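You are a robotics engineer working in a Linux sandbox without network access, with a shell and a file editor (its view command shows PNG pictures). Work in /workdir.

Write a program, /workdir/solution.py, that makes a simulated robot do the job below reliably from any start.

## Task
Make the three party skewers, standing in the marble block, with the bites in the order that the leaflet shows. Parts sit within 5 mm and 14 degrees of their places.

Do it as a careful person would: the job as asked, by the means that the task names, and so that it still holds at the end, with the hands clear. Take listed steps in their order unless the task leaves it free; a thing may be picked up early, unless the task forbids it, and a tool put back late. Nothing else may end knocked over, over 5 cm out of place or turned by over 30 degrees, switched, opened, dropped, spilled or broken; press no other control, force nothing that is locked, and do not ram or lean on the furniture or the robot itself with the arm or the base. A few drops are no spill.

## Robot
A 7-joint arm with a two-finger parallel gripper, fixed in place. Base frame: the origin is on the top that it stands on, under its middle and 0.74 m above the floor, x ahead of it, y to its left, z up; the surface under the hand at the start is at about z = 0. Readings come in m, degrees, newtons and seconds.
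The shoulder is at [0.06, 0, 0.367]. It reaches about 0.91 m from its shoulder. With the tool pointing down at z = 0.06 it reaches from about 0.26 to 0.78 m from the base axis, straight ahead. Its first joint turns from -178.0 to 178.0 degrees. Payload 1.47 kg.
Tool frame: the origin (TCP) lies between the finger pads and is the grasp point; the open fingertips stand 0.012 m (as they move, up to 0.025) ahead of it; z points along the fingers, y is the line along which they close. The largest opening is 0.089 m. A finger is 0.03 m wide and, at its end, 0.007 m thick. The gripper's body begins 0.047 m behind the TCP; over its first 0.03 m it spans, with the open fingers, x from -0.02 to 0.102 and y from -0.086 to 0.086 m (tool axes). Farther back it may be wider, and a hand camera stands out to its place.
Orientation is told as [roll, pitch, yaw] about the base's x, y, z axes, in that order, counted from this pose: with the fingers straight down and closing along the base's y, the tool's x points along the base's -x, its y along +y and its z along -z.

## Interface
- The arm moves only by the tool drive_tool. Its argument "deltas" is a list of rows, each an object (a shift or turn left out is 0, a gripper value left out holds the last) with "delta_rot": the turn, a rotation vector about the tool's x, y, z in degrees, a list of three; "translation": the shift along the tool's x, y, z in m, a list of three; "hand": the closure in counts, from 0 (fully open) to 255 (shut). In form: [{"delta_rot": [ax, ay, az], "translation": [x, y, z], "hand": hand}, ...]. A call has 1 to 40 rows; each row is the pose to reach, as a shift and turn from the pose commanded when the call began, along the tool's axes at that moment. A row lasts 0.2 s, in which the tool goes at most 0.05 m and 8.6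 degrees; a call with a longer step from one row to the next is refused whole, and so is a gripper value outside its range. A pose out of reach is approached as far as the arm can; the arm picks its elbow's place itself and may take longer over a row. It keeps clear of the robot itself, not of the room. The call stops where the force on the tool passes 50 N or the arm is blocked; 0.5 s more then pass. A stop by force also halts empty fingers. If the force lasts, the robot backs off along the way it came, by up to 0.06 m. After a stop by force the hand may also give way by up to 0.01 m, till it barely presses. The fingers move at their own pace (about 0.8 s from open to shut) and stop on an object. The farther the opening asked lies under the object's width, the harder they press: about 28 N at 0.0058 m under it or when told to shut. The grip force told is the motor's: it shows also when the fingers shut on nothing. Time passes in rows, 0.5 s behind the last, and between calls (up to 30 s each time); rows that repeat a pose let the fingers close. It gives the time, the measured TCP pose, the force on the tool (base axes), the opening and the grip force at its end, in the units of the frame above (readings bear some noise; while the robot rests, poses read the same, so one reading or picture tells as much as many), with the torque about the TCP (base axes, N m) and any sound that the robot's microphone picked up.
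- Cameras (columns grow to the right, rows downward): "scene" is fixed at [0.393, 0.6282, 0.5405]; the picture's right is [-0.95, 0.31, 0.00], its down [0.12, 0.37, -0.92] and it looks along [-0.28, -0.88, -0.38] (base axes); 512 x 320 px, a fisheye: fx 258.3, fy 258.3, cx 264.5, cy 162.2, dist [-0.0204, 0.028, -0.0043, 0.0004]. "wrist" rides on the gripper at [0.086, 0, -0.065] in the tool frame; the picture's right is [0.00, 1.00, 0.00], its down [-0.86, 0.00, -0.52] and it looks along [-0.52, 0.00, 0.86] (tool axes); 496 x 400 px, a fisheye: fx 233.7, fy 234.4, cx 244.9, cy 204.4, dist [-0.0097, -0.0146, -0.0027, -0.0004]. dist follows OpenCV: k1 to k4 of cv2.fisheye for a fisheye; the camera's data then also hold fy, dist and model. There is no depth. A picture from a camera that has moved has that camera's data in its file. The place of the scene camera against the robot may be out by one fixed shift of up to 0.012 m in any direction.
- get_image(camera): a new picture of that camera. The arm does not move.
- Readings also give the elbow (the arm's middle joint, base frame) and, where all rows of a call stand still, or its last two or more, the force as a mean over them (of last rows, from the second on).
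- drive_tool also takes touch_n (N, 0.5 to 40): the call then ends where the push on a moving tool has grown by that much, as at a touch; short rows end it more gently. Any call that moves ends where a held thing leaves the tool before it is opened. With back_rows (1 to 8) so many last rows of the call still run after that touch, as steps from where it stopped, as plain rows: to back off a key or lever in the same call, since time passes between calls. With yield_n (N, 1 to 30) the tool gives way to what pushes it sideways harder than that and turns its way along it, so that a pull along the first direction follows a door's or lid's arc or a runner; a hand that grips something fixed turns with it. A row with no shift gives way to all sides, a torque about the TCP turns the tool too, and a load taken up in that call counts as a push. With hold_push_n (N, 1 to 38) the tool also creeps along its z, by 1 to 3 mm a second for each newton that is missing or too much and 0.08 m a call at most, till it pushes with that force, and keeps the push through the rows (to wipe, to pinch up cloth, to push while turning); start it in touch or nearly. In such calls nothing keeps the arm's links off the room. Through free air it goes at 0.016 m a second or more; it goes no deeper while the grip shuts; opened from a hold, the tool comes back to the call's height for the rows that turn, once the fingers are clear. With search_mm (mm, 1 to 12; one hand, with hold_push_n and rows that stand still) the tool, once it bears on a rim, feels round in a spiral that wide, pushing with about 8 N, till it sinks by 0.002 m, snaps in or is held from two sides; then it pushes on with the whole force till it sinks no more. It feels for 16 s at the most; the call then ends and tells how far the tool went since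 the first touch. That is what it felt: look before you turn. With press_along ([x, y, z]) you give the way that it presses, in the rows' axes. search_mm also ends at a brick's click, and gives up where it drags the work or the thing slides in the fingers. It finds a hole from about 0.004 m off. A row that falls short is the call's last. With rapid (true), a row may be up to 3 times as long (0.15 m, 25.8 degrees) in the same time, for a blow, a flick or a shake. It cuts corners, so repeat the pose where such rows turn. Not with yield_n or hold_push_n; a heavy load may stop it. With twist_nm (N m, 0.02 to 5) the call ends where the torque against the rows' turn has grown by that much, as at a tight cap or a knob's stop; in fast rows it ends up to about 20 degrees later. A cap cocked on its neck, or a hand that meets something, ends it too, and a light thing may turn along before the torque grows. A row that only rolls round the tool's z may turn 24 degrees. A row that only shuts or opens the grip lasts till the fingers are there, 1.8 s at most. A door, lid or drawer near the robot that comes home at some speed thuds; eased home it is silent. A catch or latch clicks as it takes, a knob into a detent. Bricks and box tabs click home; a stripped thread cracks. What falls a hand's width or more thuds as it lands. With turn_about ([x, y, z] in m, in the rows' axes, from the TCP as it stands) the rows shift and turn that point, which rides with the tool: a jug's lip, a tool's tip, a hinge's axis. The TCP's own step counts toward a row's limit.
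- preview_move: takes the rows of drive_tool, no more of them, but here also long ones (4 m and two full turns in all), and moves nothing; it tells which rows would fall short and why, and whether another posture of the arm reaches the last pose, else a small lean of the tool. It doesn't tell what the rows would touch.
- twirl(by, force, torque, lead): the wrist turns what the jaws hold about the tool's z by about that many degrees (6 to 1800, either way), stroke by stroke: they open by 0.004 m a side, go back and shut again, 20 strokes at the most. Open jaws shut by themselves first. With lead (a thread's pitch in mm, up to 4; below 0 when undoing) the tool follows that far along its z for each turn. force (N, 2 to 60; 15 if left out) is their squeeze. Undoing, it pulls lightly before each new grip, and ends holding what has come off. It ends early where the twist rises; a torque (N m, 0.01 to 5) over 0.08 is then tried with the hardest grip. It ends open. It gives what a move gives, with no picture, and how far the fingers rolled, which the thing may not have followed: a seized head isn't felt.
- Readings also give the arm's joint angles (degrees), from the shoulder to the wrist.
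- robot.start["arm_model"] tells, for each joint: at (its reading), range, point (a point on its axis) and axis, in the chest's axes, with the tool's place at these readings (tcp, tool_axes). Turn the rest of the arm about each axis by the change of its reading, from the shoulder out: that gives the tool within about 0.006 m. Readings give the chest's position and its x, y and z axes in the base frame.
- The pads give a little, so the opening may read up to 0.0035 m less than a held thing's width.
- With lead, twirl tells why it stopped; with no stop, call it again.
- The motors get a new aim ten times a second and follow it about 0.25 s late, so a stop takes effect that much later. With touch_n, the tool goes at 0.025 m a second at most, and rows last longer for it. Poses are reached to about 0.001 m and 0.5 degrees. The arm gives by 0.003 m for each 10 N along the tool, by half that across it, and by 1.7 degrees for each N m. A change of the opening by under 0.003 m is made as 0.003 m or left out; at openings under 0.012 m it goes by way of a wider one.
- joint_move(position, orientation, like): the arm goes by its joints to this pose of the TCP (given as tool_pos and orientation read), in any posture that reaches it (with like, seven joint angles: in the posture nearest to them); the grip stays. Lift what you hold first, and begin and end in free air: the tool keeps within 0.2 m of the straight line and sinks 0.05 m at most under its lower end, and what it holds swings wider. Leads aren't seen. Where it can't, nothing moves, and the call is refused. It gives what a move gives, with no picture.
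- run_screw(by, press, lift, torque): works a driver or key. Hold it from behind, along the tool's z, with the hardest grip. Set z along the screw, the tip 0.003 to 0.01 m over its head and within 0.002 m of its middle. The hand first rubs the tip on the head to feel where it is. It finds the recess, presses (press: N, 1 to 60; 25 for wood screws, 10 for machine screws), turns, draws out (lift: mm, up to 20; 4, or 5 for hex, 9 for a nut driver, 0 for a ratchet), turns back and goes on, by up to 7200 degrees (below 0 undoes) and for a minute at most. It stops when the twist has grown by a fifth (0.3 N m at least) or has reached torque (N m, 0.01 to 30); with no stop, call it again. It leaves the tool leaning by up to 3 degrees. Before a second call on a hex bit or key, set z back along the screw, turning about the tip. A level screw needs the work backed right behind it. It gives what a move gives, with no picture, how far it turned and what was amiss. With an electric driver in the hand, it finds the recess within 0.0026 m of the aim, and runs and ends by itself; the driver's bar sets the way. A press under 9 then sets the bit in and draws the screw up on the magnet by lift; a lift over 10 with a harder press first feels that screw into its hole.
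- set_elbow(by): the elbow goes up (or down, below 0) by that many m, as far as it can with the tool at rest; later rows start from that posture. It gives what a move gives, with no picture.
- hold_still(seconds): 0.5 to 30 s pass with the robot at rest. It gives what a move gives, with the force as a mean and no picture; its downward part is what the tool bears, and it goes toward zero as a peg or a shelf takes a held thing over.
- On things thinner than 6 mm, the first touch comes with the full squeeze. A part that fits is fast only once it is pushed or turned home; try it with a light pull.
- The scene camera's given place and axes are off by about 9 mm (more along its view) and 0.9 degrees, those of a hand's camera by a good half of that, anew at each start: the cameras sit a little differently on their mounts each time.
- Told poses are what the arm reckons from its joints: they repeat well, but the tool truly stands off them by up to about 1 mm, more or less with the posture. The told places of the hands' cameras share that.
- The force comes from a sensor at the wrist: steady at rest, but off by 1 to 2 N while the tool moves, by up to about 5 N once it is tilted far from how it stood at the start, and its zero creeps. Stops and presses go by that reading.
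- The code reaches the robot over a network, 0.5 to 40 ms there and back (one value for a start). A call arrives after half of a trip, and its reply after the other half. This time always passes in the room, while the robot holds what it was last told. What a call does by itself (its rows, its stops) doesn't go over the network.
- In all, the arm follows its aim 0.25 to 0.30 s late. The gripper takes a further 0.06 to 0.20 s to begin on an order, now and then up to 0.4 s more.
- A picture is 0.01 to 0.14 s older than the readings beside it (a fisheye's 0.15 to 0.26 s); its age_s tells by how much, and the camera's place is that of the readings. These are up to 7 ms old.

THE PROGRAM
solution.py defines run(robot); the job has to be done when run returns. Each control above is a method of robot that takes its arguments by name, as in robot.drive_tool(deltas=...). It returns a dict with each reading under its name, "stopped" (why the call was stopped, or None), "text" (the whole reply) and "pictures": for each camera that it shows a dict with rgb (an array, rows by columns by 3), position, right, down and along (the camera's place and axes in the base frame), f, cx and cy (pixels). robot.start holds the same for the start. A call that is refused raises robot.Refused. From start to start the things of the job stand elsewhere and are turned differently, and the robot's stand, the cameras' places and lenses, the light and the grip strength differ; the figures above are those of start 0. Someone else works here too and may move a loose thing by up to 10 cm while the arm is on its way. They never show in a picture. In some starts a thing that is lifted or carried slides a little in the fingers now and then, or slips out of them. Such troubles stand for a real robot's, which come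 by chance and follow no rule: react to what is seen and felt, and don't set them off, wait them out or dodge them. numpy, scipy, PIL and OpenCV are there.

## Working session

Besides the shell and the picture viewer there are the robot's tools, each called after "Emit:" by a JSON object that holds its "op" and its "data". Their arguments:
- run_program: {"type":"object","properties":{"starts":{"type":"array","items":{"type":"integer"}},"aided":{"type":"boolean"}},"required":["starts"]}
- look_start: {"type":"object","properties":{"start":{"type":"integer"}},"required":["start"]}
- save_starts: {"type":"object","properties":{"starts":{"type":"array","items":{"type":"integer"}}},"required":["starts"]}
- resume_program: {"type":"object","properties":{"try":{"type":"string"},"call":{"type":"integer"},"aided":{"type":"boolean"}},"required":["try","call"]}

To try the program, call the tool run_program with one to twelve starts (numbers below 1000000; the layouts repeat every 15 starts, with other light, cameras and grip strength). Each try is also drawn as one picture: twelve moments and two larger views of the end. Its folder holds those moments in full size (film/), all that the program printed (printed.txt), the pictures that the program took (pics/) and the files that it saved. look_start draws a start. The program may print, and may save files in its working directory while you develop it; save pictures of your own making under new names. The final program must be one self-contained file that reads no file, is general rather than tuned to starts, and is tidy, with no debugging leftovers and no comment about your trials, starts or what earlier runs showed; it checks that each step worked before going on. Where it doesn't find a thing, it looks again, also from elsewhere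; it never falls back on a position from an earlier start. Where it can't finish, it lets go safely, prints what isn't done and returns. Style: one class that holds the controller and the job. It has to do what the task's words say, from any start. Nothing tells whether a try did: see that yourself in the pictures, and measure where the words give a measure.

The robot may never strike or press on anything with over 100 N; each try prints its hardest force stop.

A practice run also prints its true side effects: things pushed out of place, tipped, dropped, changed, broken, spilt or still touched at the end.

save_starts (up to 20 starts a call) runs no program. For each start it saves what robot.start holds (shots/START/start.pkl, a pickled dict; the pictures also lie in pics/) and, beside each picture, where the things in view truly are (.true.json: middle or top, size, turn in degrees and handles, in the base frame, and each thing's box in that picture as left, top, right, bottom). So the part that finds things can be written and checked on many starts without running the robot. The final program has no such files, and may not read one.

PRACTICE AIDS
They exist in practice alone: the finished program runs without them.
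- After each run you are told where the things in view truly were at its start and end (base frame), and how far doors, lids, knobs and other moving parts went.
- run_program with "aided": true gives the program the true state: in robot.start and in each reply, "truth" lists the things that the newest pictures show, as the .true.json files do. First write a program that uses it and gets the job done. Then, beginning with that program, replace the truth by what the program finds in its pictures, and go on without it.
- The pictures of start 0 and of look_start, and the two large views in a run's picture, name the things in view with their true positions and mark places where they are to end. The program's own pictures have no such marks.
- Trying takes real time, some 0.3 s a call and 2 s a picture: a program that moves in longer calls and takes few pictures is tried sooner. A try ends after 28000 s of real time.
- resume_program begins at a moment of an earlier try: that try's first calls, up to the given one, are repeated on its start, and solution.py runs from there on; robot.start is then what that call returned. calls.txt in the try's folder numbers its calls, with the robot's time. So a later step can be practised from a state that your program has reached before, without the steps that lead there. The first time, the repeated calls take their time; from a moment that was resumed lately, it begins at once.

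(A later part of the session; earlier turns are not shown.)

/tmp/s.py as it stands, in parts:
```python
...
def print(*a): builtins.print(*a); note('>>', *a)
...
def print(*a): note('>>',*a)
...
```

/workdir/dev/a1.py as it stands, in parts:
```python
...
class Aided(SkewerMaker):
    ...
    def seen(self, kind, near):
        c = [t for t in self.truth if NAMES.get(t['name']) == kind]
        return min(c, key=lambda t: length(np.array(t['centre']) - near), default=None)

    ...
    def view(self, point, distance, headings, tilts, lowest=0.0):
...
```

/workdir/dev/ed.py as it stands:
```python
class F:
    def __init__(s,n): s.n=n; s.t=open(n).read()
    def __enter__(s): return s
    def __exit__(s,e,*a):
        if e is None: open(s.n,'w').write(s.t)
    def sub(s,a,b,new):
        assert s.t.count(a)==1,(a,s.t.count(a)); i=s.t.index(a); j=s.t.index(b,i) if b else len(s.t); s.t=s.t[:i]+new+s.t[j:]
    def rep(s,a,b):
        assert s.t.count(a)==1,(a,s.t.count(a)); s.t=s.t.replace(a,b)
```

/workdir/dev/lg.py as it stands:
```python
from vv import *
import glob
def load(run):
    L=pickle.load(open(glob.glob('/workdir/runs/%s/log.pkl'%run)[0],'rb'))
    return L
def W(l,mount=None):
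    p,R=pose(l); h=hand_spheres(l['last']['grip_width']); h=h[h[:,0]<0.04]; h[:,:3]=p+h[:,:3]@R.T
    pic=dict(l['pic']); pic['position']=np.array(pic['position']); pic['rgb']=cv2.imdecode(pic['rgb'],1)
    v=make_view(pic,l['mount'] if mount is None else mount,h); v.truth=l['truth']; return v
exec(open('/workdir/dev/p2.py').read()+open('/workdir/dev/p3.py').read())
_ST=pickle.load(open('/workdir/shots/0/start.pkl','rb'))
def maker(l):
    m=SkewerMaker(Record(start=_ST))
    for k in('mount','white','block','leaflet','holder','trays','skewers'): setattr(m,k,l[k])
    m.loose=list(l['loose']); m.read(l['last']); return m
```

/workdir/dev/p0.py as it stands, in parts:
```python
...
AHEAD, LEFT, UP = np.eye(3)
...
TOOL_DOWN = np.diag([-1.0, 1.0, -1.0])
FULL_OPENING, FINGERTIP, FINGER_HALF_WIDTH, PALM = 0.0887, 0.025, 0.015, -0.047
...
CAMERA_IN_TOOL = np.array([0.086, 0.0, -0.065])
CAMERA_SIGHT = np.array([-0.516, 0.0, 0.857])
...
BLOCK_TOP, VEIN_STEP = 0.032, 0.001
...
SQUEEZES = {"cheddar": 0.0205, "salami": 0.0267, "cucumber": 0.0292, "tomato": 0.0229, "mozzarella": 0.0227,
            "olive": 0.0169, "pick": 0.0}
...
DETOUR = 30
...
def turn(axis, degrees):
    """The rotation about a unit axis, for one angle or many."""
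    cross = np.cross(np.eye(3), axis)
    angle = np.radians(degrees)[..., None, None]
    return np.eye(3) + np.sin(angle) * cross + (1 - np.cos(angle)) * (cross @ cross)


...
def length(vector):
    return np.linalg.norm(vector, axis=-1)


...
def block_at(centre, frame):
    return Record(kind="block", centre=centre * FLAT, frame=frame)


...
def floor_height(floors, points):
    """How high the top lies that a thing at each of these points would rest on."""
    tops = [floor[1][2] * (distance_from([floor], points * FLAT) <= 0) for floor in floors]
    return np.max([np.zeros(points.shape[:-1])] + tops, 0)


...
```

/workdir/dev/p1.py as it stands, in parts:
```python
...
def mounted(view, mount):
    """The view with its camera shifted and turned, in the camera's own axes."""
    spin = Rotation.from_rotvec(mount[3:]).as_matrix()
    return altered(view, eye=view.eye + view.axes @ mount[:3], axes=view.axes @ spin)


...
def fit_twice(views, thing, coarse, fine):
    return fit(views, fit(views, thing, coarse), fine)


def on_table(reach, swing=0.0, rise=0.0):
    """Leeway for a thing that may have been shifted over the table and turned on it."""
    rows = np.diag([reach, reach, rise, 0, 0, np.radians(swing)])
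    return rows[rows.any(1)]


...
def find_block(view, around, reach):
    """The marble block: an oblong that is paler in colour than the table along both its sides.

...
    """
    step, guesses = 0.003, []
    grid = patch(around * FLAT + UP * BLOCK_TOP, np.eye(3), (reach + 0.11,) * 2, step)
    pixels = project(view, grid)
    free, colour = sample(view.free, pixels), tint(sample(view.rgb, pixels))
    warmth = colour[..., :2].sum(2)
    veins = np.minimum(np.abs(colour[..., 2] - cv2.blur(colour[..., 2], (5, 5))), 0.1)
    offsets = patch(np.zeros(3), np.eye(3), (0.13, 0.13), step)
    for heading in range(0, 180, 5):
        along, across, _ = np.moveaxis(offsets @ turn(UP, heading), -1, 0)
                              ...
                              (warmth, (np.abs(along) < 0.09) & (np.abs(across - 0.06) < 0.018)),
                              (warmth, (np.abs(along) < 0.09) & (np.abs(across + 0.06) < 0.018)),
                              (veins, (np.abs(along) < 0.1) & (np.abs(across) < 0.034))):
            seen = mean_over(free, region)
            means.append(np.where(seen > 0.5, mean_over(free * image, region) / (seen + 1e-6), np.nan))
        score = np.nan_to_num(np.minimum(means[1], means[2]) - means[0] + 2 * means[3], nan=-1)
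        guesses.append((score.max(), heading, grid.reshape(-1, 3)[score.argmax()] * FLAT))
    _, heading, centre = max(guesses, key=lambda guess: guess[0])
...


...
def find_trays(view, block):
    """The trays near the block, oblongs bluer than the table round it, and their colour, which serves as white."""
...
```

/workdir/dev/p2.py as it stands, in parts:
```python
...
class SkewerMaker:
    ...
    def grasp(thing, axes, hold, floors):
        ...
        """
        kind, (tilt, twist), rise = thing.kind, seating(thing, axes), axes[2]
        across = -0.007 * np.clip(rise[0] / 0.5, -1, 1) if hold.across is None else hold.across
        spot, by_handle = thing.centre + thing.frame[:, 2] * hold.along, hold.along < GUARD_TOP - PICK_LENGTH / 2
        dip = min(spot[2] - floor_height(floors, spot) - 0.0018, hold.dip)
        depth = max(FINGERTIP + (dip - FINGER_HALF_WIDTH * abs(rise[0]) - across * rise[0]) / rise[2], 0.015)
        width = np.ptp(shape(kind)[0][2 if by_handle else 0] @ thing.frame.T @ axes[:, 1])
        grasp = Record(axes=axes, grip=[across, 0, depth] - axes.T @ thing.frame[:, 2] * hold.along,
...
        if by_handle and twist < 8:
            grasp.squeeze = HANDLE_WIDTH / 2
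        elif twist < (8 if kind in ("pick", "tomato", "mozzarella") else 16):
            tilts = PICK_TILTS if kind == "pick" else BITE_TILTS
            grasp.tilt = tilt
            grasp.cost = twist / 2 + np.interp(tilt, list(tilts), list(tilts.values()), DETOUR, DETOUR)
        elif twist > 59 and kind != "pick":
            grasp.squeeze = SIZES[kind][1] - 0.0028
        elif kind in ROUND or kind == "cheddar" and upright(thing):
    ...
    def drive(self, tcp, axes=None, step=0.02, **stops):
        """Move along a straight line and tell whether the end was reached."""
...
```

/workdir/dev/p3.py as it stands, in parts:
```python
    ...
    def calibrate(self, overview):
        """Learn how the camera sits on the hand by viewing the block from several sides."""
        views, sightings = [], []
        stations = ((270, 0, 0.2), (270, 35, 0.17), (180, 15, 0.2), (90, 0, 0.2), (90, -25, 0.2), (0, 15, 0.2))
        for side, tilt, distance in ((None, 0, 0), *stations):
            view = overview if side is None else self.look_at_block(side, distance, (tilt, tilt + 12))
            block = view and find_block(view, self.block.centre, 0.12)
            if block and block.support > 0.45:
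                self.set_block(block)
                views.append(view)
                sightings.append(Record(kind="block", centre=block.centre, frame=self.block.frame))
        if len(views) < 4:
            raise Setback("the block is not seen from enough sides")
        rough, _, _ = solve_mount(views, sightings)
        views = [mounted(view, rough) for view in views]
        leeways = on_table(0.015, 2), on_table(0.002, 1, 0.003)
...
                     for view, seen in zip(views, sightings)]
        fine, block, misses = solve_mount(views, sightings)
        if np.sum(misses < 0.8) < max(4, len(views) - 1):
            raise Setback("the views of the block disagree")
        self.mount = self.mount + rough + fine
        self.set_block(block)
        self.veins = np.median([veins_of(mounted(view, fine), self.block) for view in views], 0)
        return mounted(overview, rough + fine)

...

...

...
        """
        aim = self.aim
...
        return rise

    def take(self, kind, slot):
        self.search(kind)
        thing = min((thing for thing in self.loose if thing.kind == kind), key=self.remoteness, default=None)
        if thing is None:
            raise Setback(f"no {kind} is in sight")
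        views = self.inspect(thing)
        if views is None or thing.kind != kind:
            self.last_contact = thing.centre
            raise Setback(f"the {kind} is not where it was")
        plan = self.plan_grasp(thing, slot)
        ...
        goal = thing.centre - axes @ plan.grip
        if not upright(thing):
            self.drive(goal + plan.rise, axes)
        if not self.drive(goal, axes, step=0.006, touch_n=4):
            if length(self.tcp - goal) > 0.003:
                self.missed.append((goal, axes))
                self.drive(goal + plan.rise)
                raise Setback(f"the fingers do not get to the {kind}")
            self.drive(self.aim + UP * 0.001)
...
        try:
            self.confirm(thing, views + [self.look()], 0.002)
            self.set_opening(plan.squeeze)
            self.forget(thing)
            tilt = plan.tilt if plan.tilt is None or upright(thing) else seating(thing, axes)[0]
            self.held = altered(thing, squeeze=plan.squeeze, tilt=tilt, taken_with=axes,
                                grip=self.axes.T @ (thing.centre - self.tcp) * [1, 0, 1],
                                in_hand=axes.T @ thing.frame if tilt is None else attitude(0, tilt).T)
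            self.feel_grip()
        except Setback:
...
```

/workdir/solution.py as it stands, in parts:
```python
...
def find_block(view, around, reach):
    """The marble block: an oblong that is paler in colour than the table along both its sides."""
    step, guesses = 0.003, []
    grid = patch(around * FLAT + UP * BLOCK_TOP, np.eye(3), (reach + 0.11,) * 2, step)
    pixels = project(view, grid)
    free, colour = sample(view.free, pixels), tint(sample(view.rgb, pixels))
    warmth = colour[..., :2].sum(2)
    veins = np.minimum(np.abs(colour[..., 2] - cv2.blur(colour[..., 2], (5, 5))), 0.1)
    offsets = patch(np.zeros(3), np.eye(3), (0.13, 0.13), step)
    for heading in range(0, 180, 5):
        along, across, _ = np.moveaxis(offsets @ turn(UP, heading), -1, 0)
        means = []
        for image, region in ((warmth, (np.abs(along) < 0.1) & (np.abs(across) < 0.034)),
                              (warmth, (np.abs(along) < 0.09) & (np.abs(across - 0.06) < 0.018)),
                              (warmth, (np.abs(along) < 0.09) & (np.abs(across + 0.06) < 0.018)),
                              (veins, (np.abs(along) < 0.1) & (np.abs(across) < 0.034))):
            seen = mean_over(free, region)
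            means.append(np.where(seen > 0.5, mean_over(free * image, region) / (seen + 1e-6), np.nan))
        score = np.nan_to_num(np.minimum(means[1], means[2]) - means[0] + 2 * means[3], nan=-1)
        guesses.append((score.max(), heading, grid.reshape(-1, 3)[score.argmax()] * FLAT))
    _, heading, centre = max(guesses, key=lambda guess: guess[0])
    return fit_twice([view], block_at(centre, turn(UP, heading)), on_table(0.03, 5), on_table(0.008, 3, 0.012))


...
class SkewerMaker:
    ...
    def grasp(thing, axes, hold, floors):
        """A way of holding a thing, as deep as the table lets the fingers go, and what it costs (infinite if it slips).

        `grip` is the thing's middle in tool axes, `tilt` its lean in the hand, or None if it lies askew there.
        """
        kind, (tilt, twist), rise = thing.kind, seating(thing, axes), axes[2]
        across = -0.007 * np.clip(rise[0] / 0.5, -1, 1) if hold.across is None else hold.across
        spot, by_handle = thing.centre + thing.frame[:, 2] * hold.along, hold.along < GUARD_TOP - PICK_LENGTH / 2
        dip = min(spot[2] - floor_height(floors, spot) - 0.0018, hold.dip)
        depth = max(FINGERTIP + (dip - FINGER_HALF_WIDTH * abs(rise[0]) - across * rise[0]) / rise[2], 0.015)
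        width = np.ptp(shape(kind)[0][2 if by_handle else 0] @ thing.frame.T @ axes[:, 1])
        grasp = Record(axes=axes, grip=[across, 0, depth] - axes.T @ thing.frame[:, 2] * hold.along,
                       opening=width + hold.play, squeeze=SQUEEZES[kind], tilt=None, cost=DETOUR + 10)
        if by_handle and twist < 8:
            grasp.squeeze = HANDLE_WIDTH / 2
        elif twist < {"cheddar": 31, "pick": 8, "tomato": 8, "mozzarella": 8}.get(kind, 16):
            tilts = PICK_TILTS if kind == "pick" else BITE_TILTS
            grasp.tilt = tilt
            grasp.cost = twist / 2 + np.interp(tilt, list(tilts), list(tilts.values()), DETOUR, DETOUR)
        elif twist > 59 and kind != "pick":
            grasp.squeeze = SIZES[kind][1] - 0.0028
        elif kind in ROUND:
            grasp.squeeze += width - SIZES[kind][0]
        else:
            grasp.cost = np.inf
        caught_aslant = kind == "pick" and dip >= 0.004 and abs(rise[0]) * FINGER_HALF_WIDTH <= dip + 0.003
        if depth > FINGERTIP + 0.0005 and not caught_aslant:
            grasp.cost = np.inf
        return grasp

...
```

```bash
cd /workdir/dev; cp final_044.py ../solution.py; for i in 0 1 2 3; do cp p$i.py old/p${i}_053.py; done
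python - <<'E'
from ed import *
with F('p0.py') as f:
    f.rep('''FULL_OPENING, FINGERTIP, FINGER_HALF_WIDTH, PALM = 0.0887, 0.025, 0.015, -0.047
''','''FULL_OPENING, FINGERTIP, FINGER_HALF_WIDTH, PALM = 0.0887, 0.025, 0.015, -0.047
ROOM_UNDER_TIPS = 0.0025
''')
with F('p1.py') as f:
    f.rep('''    """The marble block: an oblong that is paler in colour than the table along both its sides."""
''','''    """The marble block: an oblong that is paler in colour than the table along both its sides.

    It is tried at several distances, as the camera may sit nearer or farther than told.
    """
''')
    f.rep('''    return fit_twice([view], block_at(centre, turn(UP, heading)), on_table(0.03, 5), on_table(0.008, 3, 0.012))
''','''    sight = centre + UP * BLOCK_TOP - view.eye
    blocks = [Record(kind="block", centre=centre + sight / length(sight) * shift, frame=turn(UP, heading))
              for shift in (-0.024, -0.012, 0, 0.012, 0.024)]
    blocks = [fit_twice([view], block, on_table(0.03, 5), on_table(0.008, 3, 0.012)) for block in blocks]
    return max(blocks, key=lambda block: block.support)
''')
with F('p3.py') as f:
    f.rep('''        views = [mounted(view, rough) for view in views]
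        leeways = on_table(0.015, 2), on_table(0.002, 1, 0.003)
        sightings = [fit_twice([view], block_at(seen.centre, seen.frame), *leeways)
''','''        views = [mounted(view, rough) for view in views]
        leeways = on_table(0.015, 2), on_table(0.002, 1, 0.003)
        sightings = [fit_twice([view], block_at(seen.centre + view.axes @ rough[:3], seen.frame), *leeways)
''')
    f.rep('''    def take(self, kind, slot):
''','''    def free_tips(self):
        """Feel for what is under the open fingers and return how far they had to rise to keep clear of it.

        Tips that rub on something shut with a jerk, which dents soft food.
        """
        aim = self.aim
        free = self.drive(aim - UP * ROOM_UNDER_TIPS, step=0.0006, touch_n=1.5)
        rise = UP * (0 if free else max(self.tcp[2] + ROOM_UNDER_TIPS - aim[2], 0))
        self.drive(aim + rise)
        return rise

    def take(self, kind, slot):
''')
    f.rep('''            self.drive(self.aim + UP * 0.001)
        try:
''','''            self.drive(self.aim + UP * 0.001)
        if kind != "pick" and plan.near_floor:
            thing.centre = thing.centre + self.free_tips()
        try:
''')
with F('p2.py') as f:
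    f.rep('''                       opening=width + hold.play, squeeze=SQUEEZES[kind], tilt=None, cost=DETOUR + 10)
''','''                       opening=width + hold.play, squeeze=SQUEEZES[kind], tilt=None, cost=DETOUR + 10,
                       near_floor=spot[2] - floor_height(floors, spot) - dip < 0.004)
''')
E
cat vv.py | head -30; cat t_cal.py; for k in 0.0169 0.0229; do grep -h "   grip $k" ../runs/0[345]*/out.txt | awk '{print $4}' | sort -n | awk '{a[NR]=$1} END {print NR, a[1], a[int(NR*0.05)], a[int(NR*0.25)], a[int(NR/2)], a[int(NR*0.95)], a[NR]}'; done
```

```text
import sys; sys.path.insert(0,'/workdir/dev')
exec(open('/workdir/dev/p0.py').read()+open('/workdir/dev/p1.py').read())
from ds import *
from mont import mont
import time
np.set_printoptions(precision=2,suppress=True,linewidth=200)
def pose(l):
    r=l['last']; return np.array(r['tool_pos']),Rotation.from_euler('xyz',r['orientation'],degrees=True).as_matrix()@TOOL_DOWN
def V(l,mount=np.zeros(6)):
    p,R=pose(l); h=hand_spheres(l['last']['grip_width']); h=h[h[:,0]<0.04]; h[:,:3]=p+h[:,:3]@R.T
    pic=dict(l['pic']); pic['position']=np.array(pic['position']); return make_view(pic,mount,h)
def draw(v,things,scale=1.0,crop=None,mask=False):
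    im=np.uint8(v.rgb[:,:,::-1]).copy()
    if mask: im[v.free<.5]=im[v.free<.5]//2+np.uint8([100,0,100])
    o=np.zeros(2)
    if crop is not None:
        o=np.clip(np.int32(project(v,things[0].centre))-crop//2,0,[496-crop,400-crop]); im=im[o[1]:o[1]+crop,o[0]:o[0]+crop]
    im=cv2.resize(im,None,fx=scale,fy=scale,interpolation=cv2.INTER_CUBIC)
    for t,c in zip(things,[(0,255,0)]+[(255,0,255)]*30):
        for p in outline(v,t)[1]: cv2.circle(im,np.int32((p-o+.5)*scale).tolist(),1 if scale>2 else 0,c,-1)
    return im
def label(im,s): cv2.putText(im,s,(2,12),0,0.42,(0,255,255),1); return im
def show(ims,cols): cv2.imwrite('/workdir/v/m.png',mont(ims,cols))
import os
MOUNTS=pickle.load(open('/workdir/data/mounts.p','rb')) if os.path.exists('/workdir/data/mounts.p') else {}
RUNS=[r for r in RUNS if not r.startswith('013')]
def thing_of(t):
    k=NAMES.get(t['name'],'block'); c=np.array(t['centre'],float)
    if k=='block': c=c*FLAT
    elif c[2]<0.02: c[2]=0.004+SIZES[k][1]/2
from vv import *
M={}
marks=np.array([[x,y,BLOCK_TOP] for x in(-.09,0,.09) for y in(-.03,.03)])
for r in RUNS:
    log=load(r); L=[l for l in log if l['tag'] in('cal',)]+[log[0]]; L=L[-1:]+L[:-1]; views=[V(l) for l in L]; t0=time.time()
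    bt=block_truth(L[0]); S=[]; b=Record(centre=np.array(bt['centre'])*FLAT,frame=turn(UP,bt['yaw']))
    for v in views:
        n=find_block(v,b.centre,0.1); 
        if n.frame[:,0]@b.frame[:,0]<0: n.frame=n.frame@turn(UP,180)
        b=n; S.append(n)
    s0=[round(s.support,2) for s in S]
    m,res,pl=solve_mount(views,S,marks); views2=[mounted(v,m) for v in views]
    S2=[fit([v],fit([v],Record(kind='block',centre=s.centre*FLAT,frame=s.frame),on_table(0.012,2)),on_table(0.002,1,0.003)) for v,s in zip(views2,S)]
    m2,res2,pl=solve_mount(views2,S2,marks); mt=m+m2; M[r]=mt; bt=block_truth(L[-1])
    print(r[4:],len(L),'sup',min(s0),round(min(s.support for s in S2),2),'m',mt[:3]*1000,np.degrees(mt[3:]),'d',m2[:3]*1000,'res %.2f %.2f'%(res,res2),'blk',(pl[:2]-bt['centre'][:2])*1000,round(wrap(pl[2]-bt['yaw'],180),1),'%.0fs'%(time.time()-t0))
pickle.dump(M,open('/workdir/data/mounts.p','wb'))
68 2.3 2.7 3.8 4.5 7.4 8.5
71 2.4 3.1 4.5 5.8 8.4 9.5
```

```bash
cd /workdir/dev; grep -n "free_tips\|near_floor\|ROOM_UNDER" p*.py | cut -c1-140; cat > t_cal2.py <<'E'
from lg import *
from multiprocessing import Pool
def job(a):
    run,off=a; L=load(run); first=[i for i,l in enumerate(L) if l['tag']=='calibrate'][0]
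    ls=[L[first-1]]+[l for l in L[first:first+6] if l['tag']=='calibrate']
    views=[W(l,np.r_[off,0,0,0]) for l in ls]; m=maker(ls[1]); m.mount=np.zeros(6); it=iter(views[1:]+[None]*6)
    m.look_at_block=lambda *a: next(it); t0=time.process_time()
    b=find_block(views[0],m.block.centre,0.3); tr=find_trays(views[0],b)
    s='%s off %s kit sup %.2f trays %d %s'%(run,np.round(off*1000),b.support,len(tr),[round(t.support,2) for t in tr])
    try: m.calibrate(views[0])
    except Setback as e: return s+' FAIL '+str(e)
    t=[t for t in ls[-1]['truth'] if 'block' in t['name']][0]
    return s+' mount %s %s blk %s %.1fs'%((m.mount[:3]+off)*1000,np.degrees(m.mount[3:]),(m.block.centre-t['centre'])[:2]*1000,time.process_time()-t0)
jobs=[('053_start42',np.array(o)/1000) for o in ((0,0,0),(0,0,-8),(0,0,20))]
for r in ('053_start40','053_start39','053_start41'):
    jobs+=[(r,np.array(o)/1000) for o in ((0,0,0),(10,-10,26),(-12,8,-26),(14,12,0))]
with Pool(4) as p:
    for s in p.imap(job,jobs): print(s,flush=True)
E
ls ../runs | grep 053; nproc; timeout 550 python t_cal2.py
```

```text
p0.py:27:ROOM_UNDER_TIPS = 0.0025
p2.py:182:                       near_floor=spot[2] - floor_height(floors, spot) - dip < 0.004)
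p3.py:382:    def free_tips(self):
p3.py:388:        free = self.drive(aim - UP * ROOM_UNDER_TIPS, step=0.0006, touch_n=1.5)
p3.py:389:        rise = UP * (0 if free else max(self.tcp[2] + ROOM_UNDER_TIPS - aim[2], 0))
p3.py:425:        if kind != "pick" and plan.near_floor:
p3.py:426:            thing.centre = thing.centre + self.free_tips()
053_start35
053_start39
053_start40
053_start42
2
053_start42 off [0. 0. 0.] kit sup 0.60 trays 2 [np.float32(0.75), np.float32(0.79)] mount [ 2.32 -2.54 23.5 ] [-0.02  0.38 -0.41] blk [-0.19  0.  ] 9.7s
053_start42 off [ 0.  0. -8.] kit sup 0.60 trays 2 [np.float32(0.76), np.float32(0.79)] mount [ 2.33 -2.6  23.48] [-0.05  0.38 -0.4 ] blk [-0.19 -0.01] 9.7s
053_start42 off [ 0.  0. 20.] kit sup 0.60 trays 2 [np.float32(0.76), np.float32(0.8)] mount [ 2.19 -2.62 23.56] [-0.04  0.4  -0.35] blk [-0.19  0.02] 10.1s
053_start40 off [0. 0. 0.] kit sup 0.60 trays 2 [np.float32(0.75), np.float32(0.73)] mount [-4.88  3.08  1.72] [0.11 0.15 0.51] blk [1.49 0.22] 9.7s
053_start40 off [ 10. -10.  26.] kit sup 0.60 trays 2 [np.float32(0.75), np.float32(0.68)] mount [-5.01  3.07  1.81] [0.13 0.18 0.86] blk [1.55 0.18] 10.4s
053_start40 off [-12.   8. -26.] kit sup 0.59 trays 2 [np.float32(0.77), np.float32(0.75)] mount [-4.86  2.99  1.86] [0.1  0.14 0.45] blk [1.5  0.24] 10.1s
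053_start40 off [14. 12.  0.] kit sup 0.60 trays 2 [np.float32(0.75), np.float32(0.65)] mount [-5.02  2.92  1.9 ] [0.09 0.18 0.38] blk [1.49 0.2 ] 9.8s
053_start39 off [0. 0. 0.] kit sup 0.60 trays 2 [np.float32(0.76), np.float32(0.76)] mount [ 0.11  6.04 -6.97] [ 0.14 -0.53  0.83] blk [ 0.22 -1.3 ] 10.1s
053_start39 off [ 10. -10.  26.] kit sup 0.60 trays 2 [np.float32(0.76), np.float32(0.69)] mount [ 0.06  5.5  -7.25] [ 0.06 -0.5  -0.06] blk [ 0.16 -1.28] 10.2s
053_start39 off [-12.   8. -26.] kit sup 0.60 trays 2 [np.float32(0.77), np.float32(0.75)] mount [ 0.17  6.11 -7.1 ] [ 0.15 -0.55  0.94] blk [ 0.2  -1.28] 9.8s
053_start39 off [14. 12.  0.] kit sup 0.61 trays 2 [np.float32(0.76), np.float32(0.66)] mount [ 0.2   6.14 -7.14] [ 0.15 -0.54  0.69] blk [ 0.23 -1.34] 9.7smultiprocessing.pool.RemoteTraceback: 
"""
Traceback (most recent call last):
  File "/workdir/dev/t_cal2.py", line 4, in job
    run,off=a; L=load(run); first=[i for i,l in enumerate(L) if l['tag']=='calibrate'][0]
                 ~~~~^^^^^
  File "/workdir/dev/lg.py", line 4, in load
    L=pickle.load(open(glob.glob('/workdir/runs/%s/log.pkl'%run)[0],'rb'))
                       ~~~~~~~~~~~~~~~~~~~~~~~~~~~~~~~~~~~~~~~~~^^^
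IndexError: list index out of range
"""

The above exception was the direct cause of the following exception:

Traceback (most recent call last):
  File "/workdir/dev/t_cal2.py", line 18, in <module>
    for s in p.imap(job,jobs): print(s,flush=True)
             ~~~~~~^^^^^^^^^^
IndexError: list index out of range
```

```bash
cd /workdir/dev; ls; cat mk.sh; wc -l p0.py p1.py p2.py p3.py tail*.py
```

```text
a1.py
a2.py
base.py
brief.py
cal0.npy
cal1.py
cam.py
col1.py
ds.py
e1.py
e2.py
e3.py
e4.py
e5.py
e6.py
ed.py
final_031.py
final_044.py
kin.py
lg.py
m1.py
m2.py
mk.sh
mont.py
old
p0.py
p1.py
p2.py
p3.py
pack.py
pm.py
pz.sh
rep.py
rep2.py
t1.py
t2.py
t3.py
t_al.py
t_al2.py
t_al3.py
t_al4.py
t_att.py
t_bite.py
t_blk.py
t_block.py
t_bs.py
t_bs2.py
t_cal.py
t_cal2.py
t_chk.py
t_chk2.py
t_col.py
t_col2.py
t_cov.py
t_det.py
t_drop0.py
t_drop1.py
t_fp.py
t_g.py
t_leaf0.py
t_leaf1.py
t_leaf2.py
t_ln.py
t_map.py
t_mod.py
t_near.py
t_near2.py
t_pg.py
t_pk.py
t_pk2.py
t_pk3.py
t_pl.py
t_plan.py
t_push.py
t_push2.py
t_push3.py
t_q.py
t_q2.py
t_q3.py
t_q4.py
t_q5.py
t_q6.py
t_q7.py
t_s.py
t_s2.py
t_s3.py
t_s4.py
t_show.py
t_slide.py
t_slide2.py
t_st.py
t_tray.py
t_v.py
t_x.py
t_yaw.py
t_yaw2.py
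tail.py
tail_dev.py
tail_g.py
tail_h.py
tail_v.py
tail_w.py
tail_x.py
tail_y.py
tail_z.py
tr.py
vv.py
x_cap.py
x_dent.py
x_drop.py
x_leg1.py
x_leg4.py
x_slip.py
x_slow.py
#!/bin/sh
cd /workdir/dev; cat p0.py > /tmp/s.py; echo >> /tmp/s.py; cat p1.py p2.py p3.py ${1:-tail.py} >> /tmp/s.py; python -m py_compile /tmp/s.py && cp /tmp/s.py /workdir/solution.py; wc -l /workdir/solution.py
   187 p0.py
   488 p1.py
   430 p2.py
   603 p3.py
     4 tail.py
    91 tail_dev.py
   119 tail_g.py
   119 tail_h.py
   123 tail_v.py
   114 tail_w.py
     6 tail_x.py
    10 tail_y.py
   122 tail_z.py
  2416 total
```

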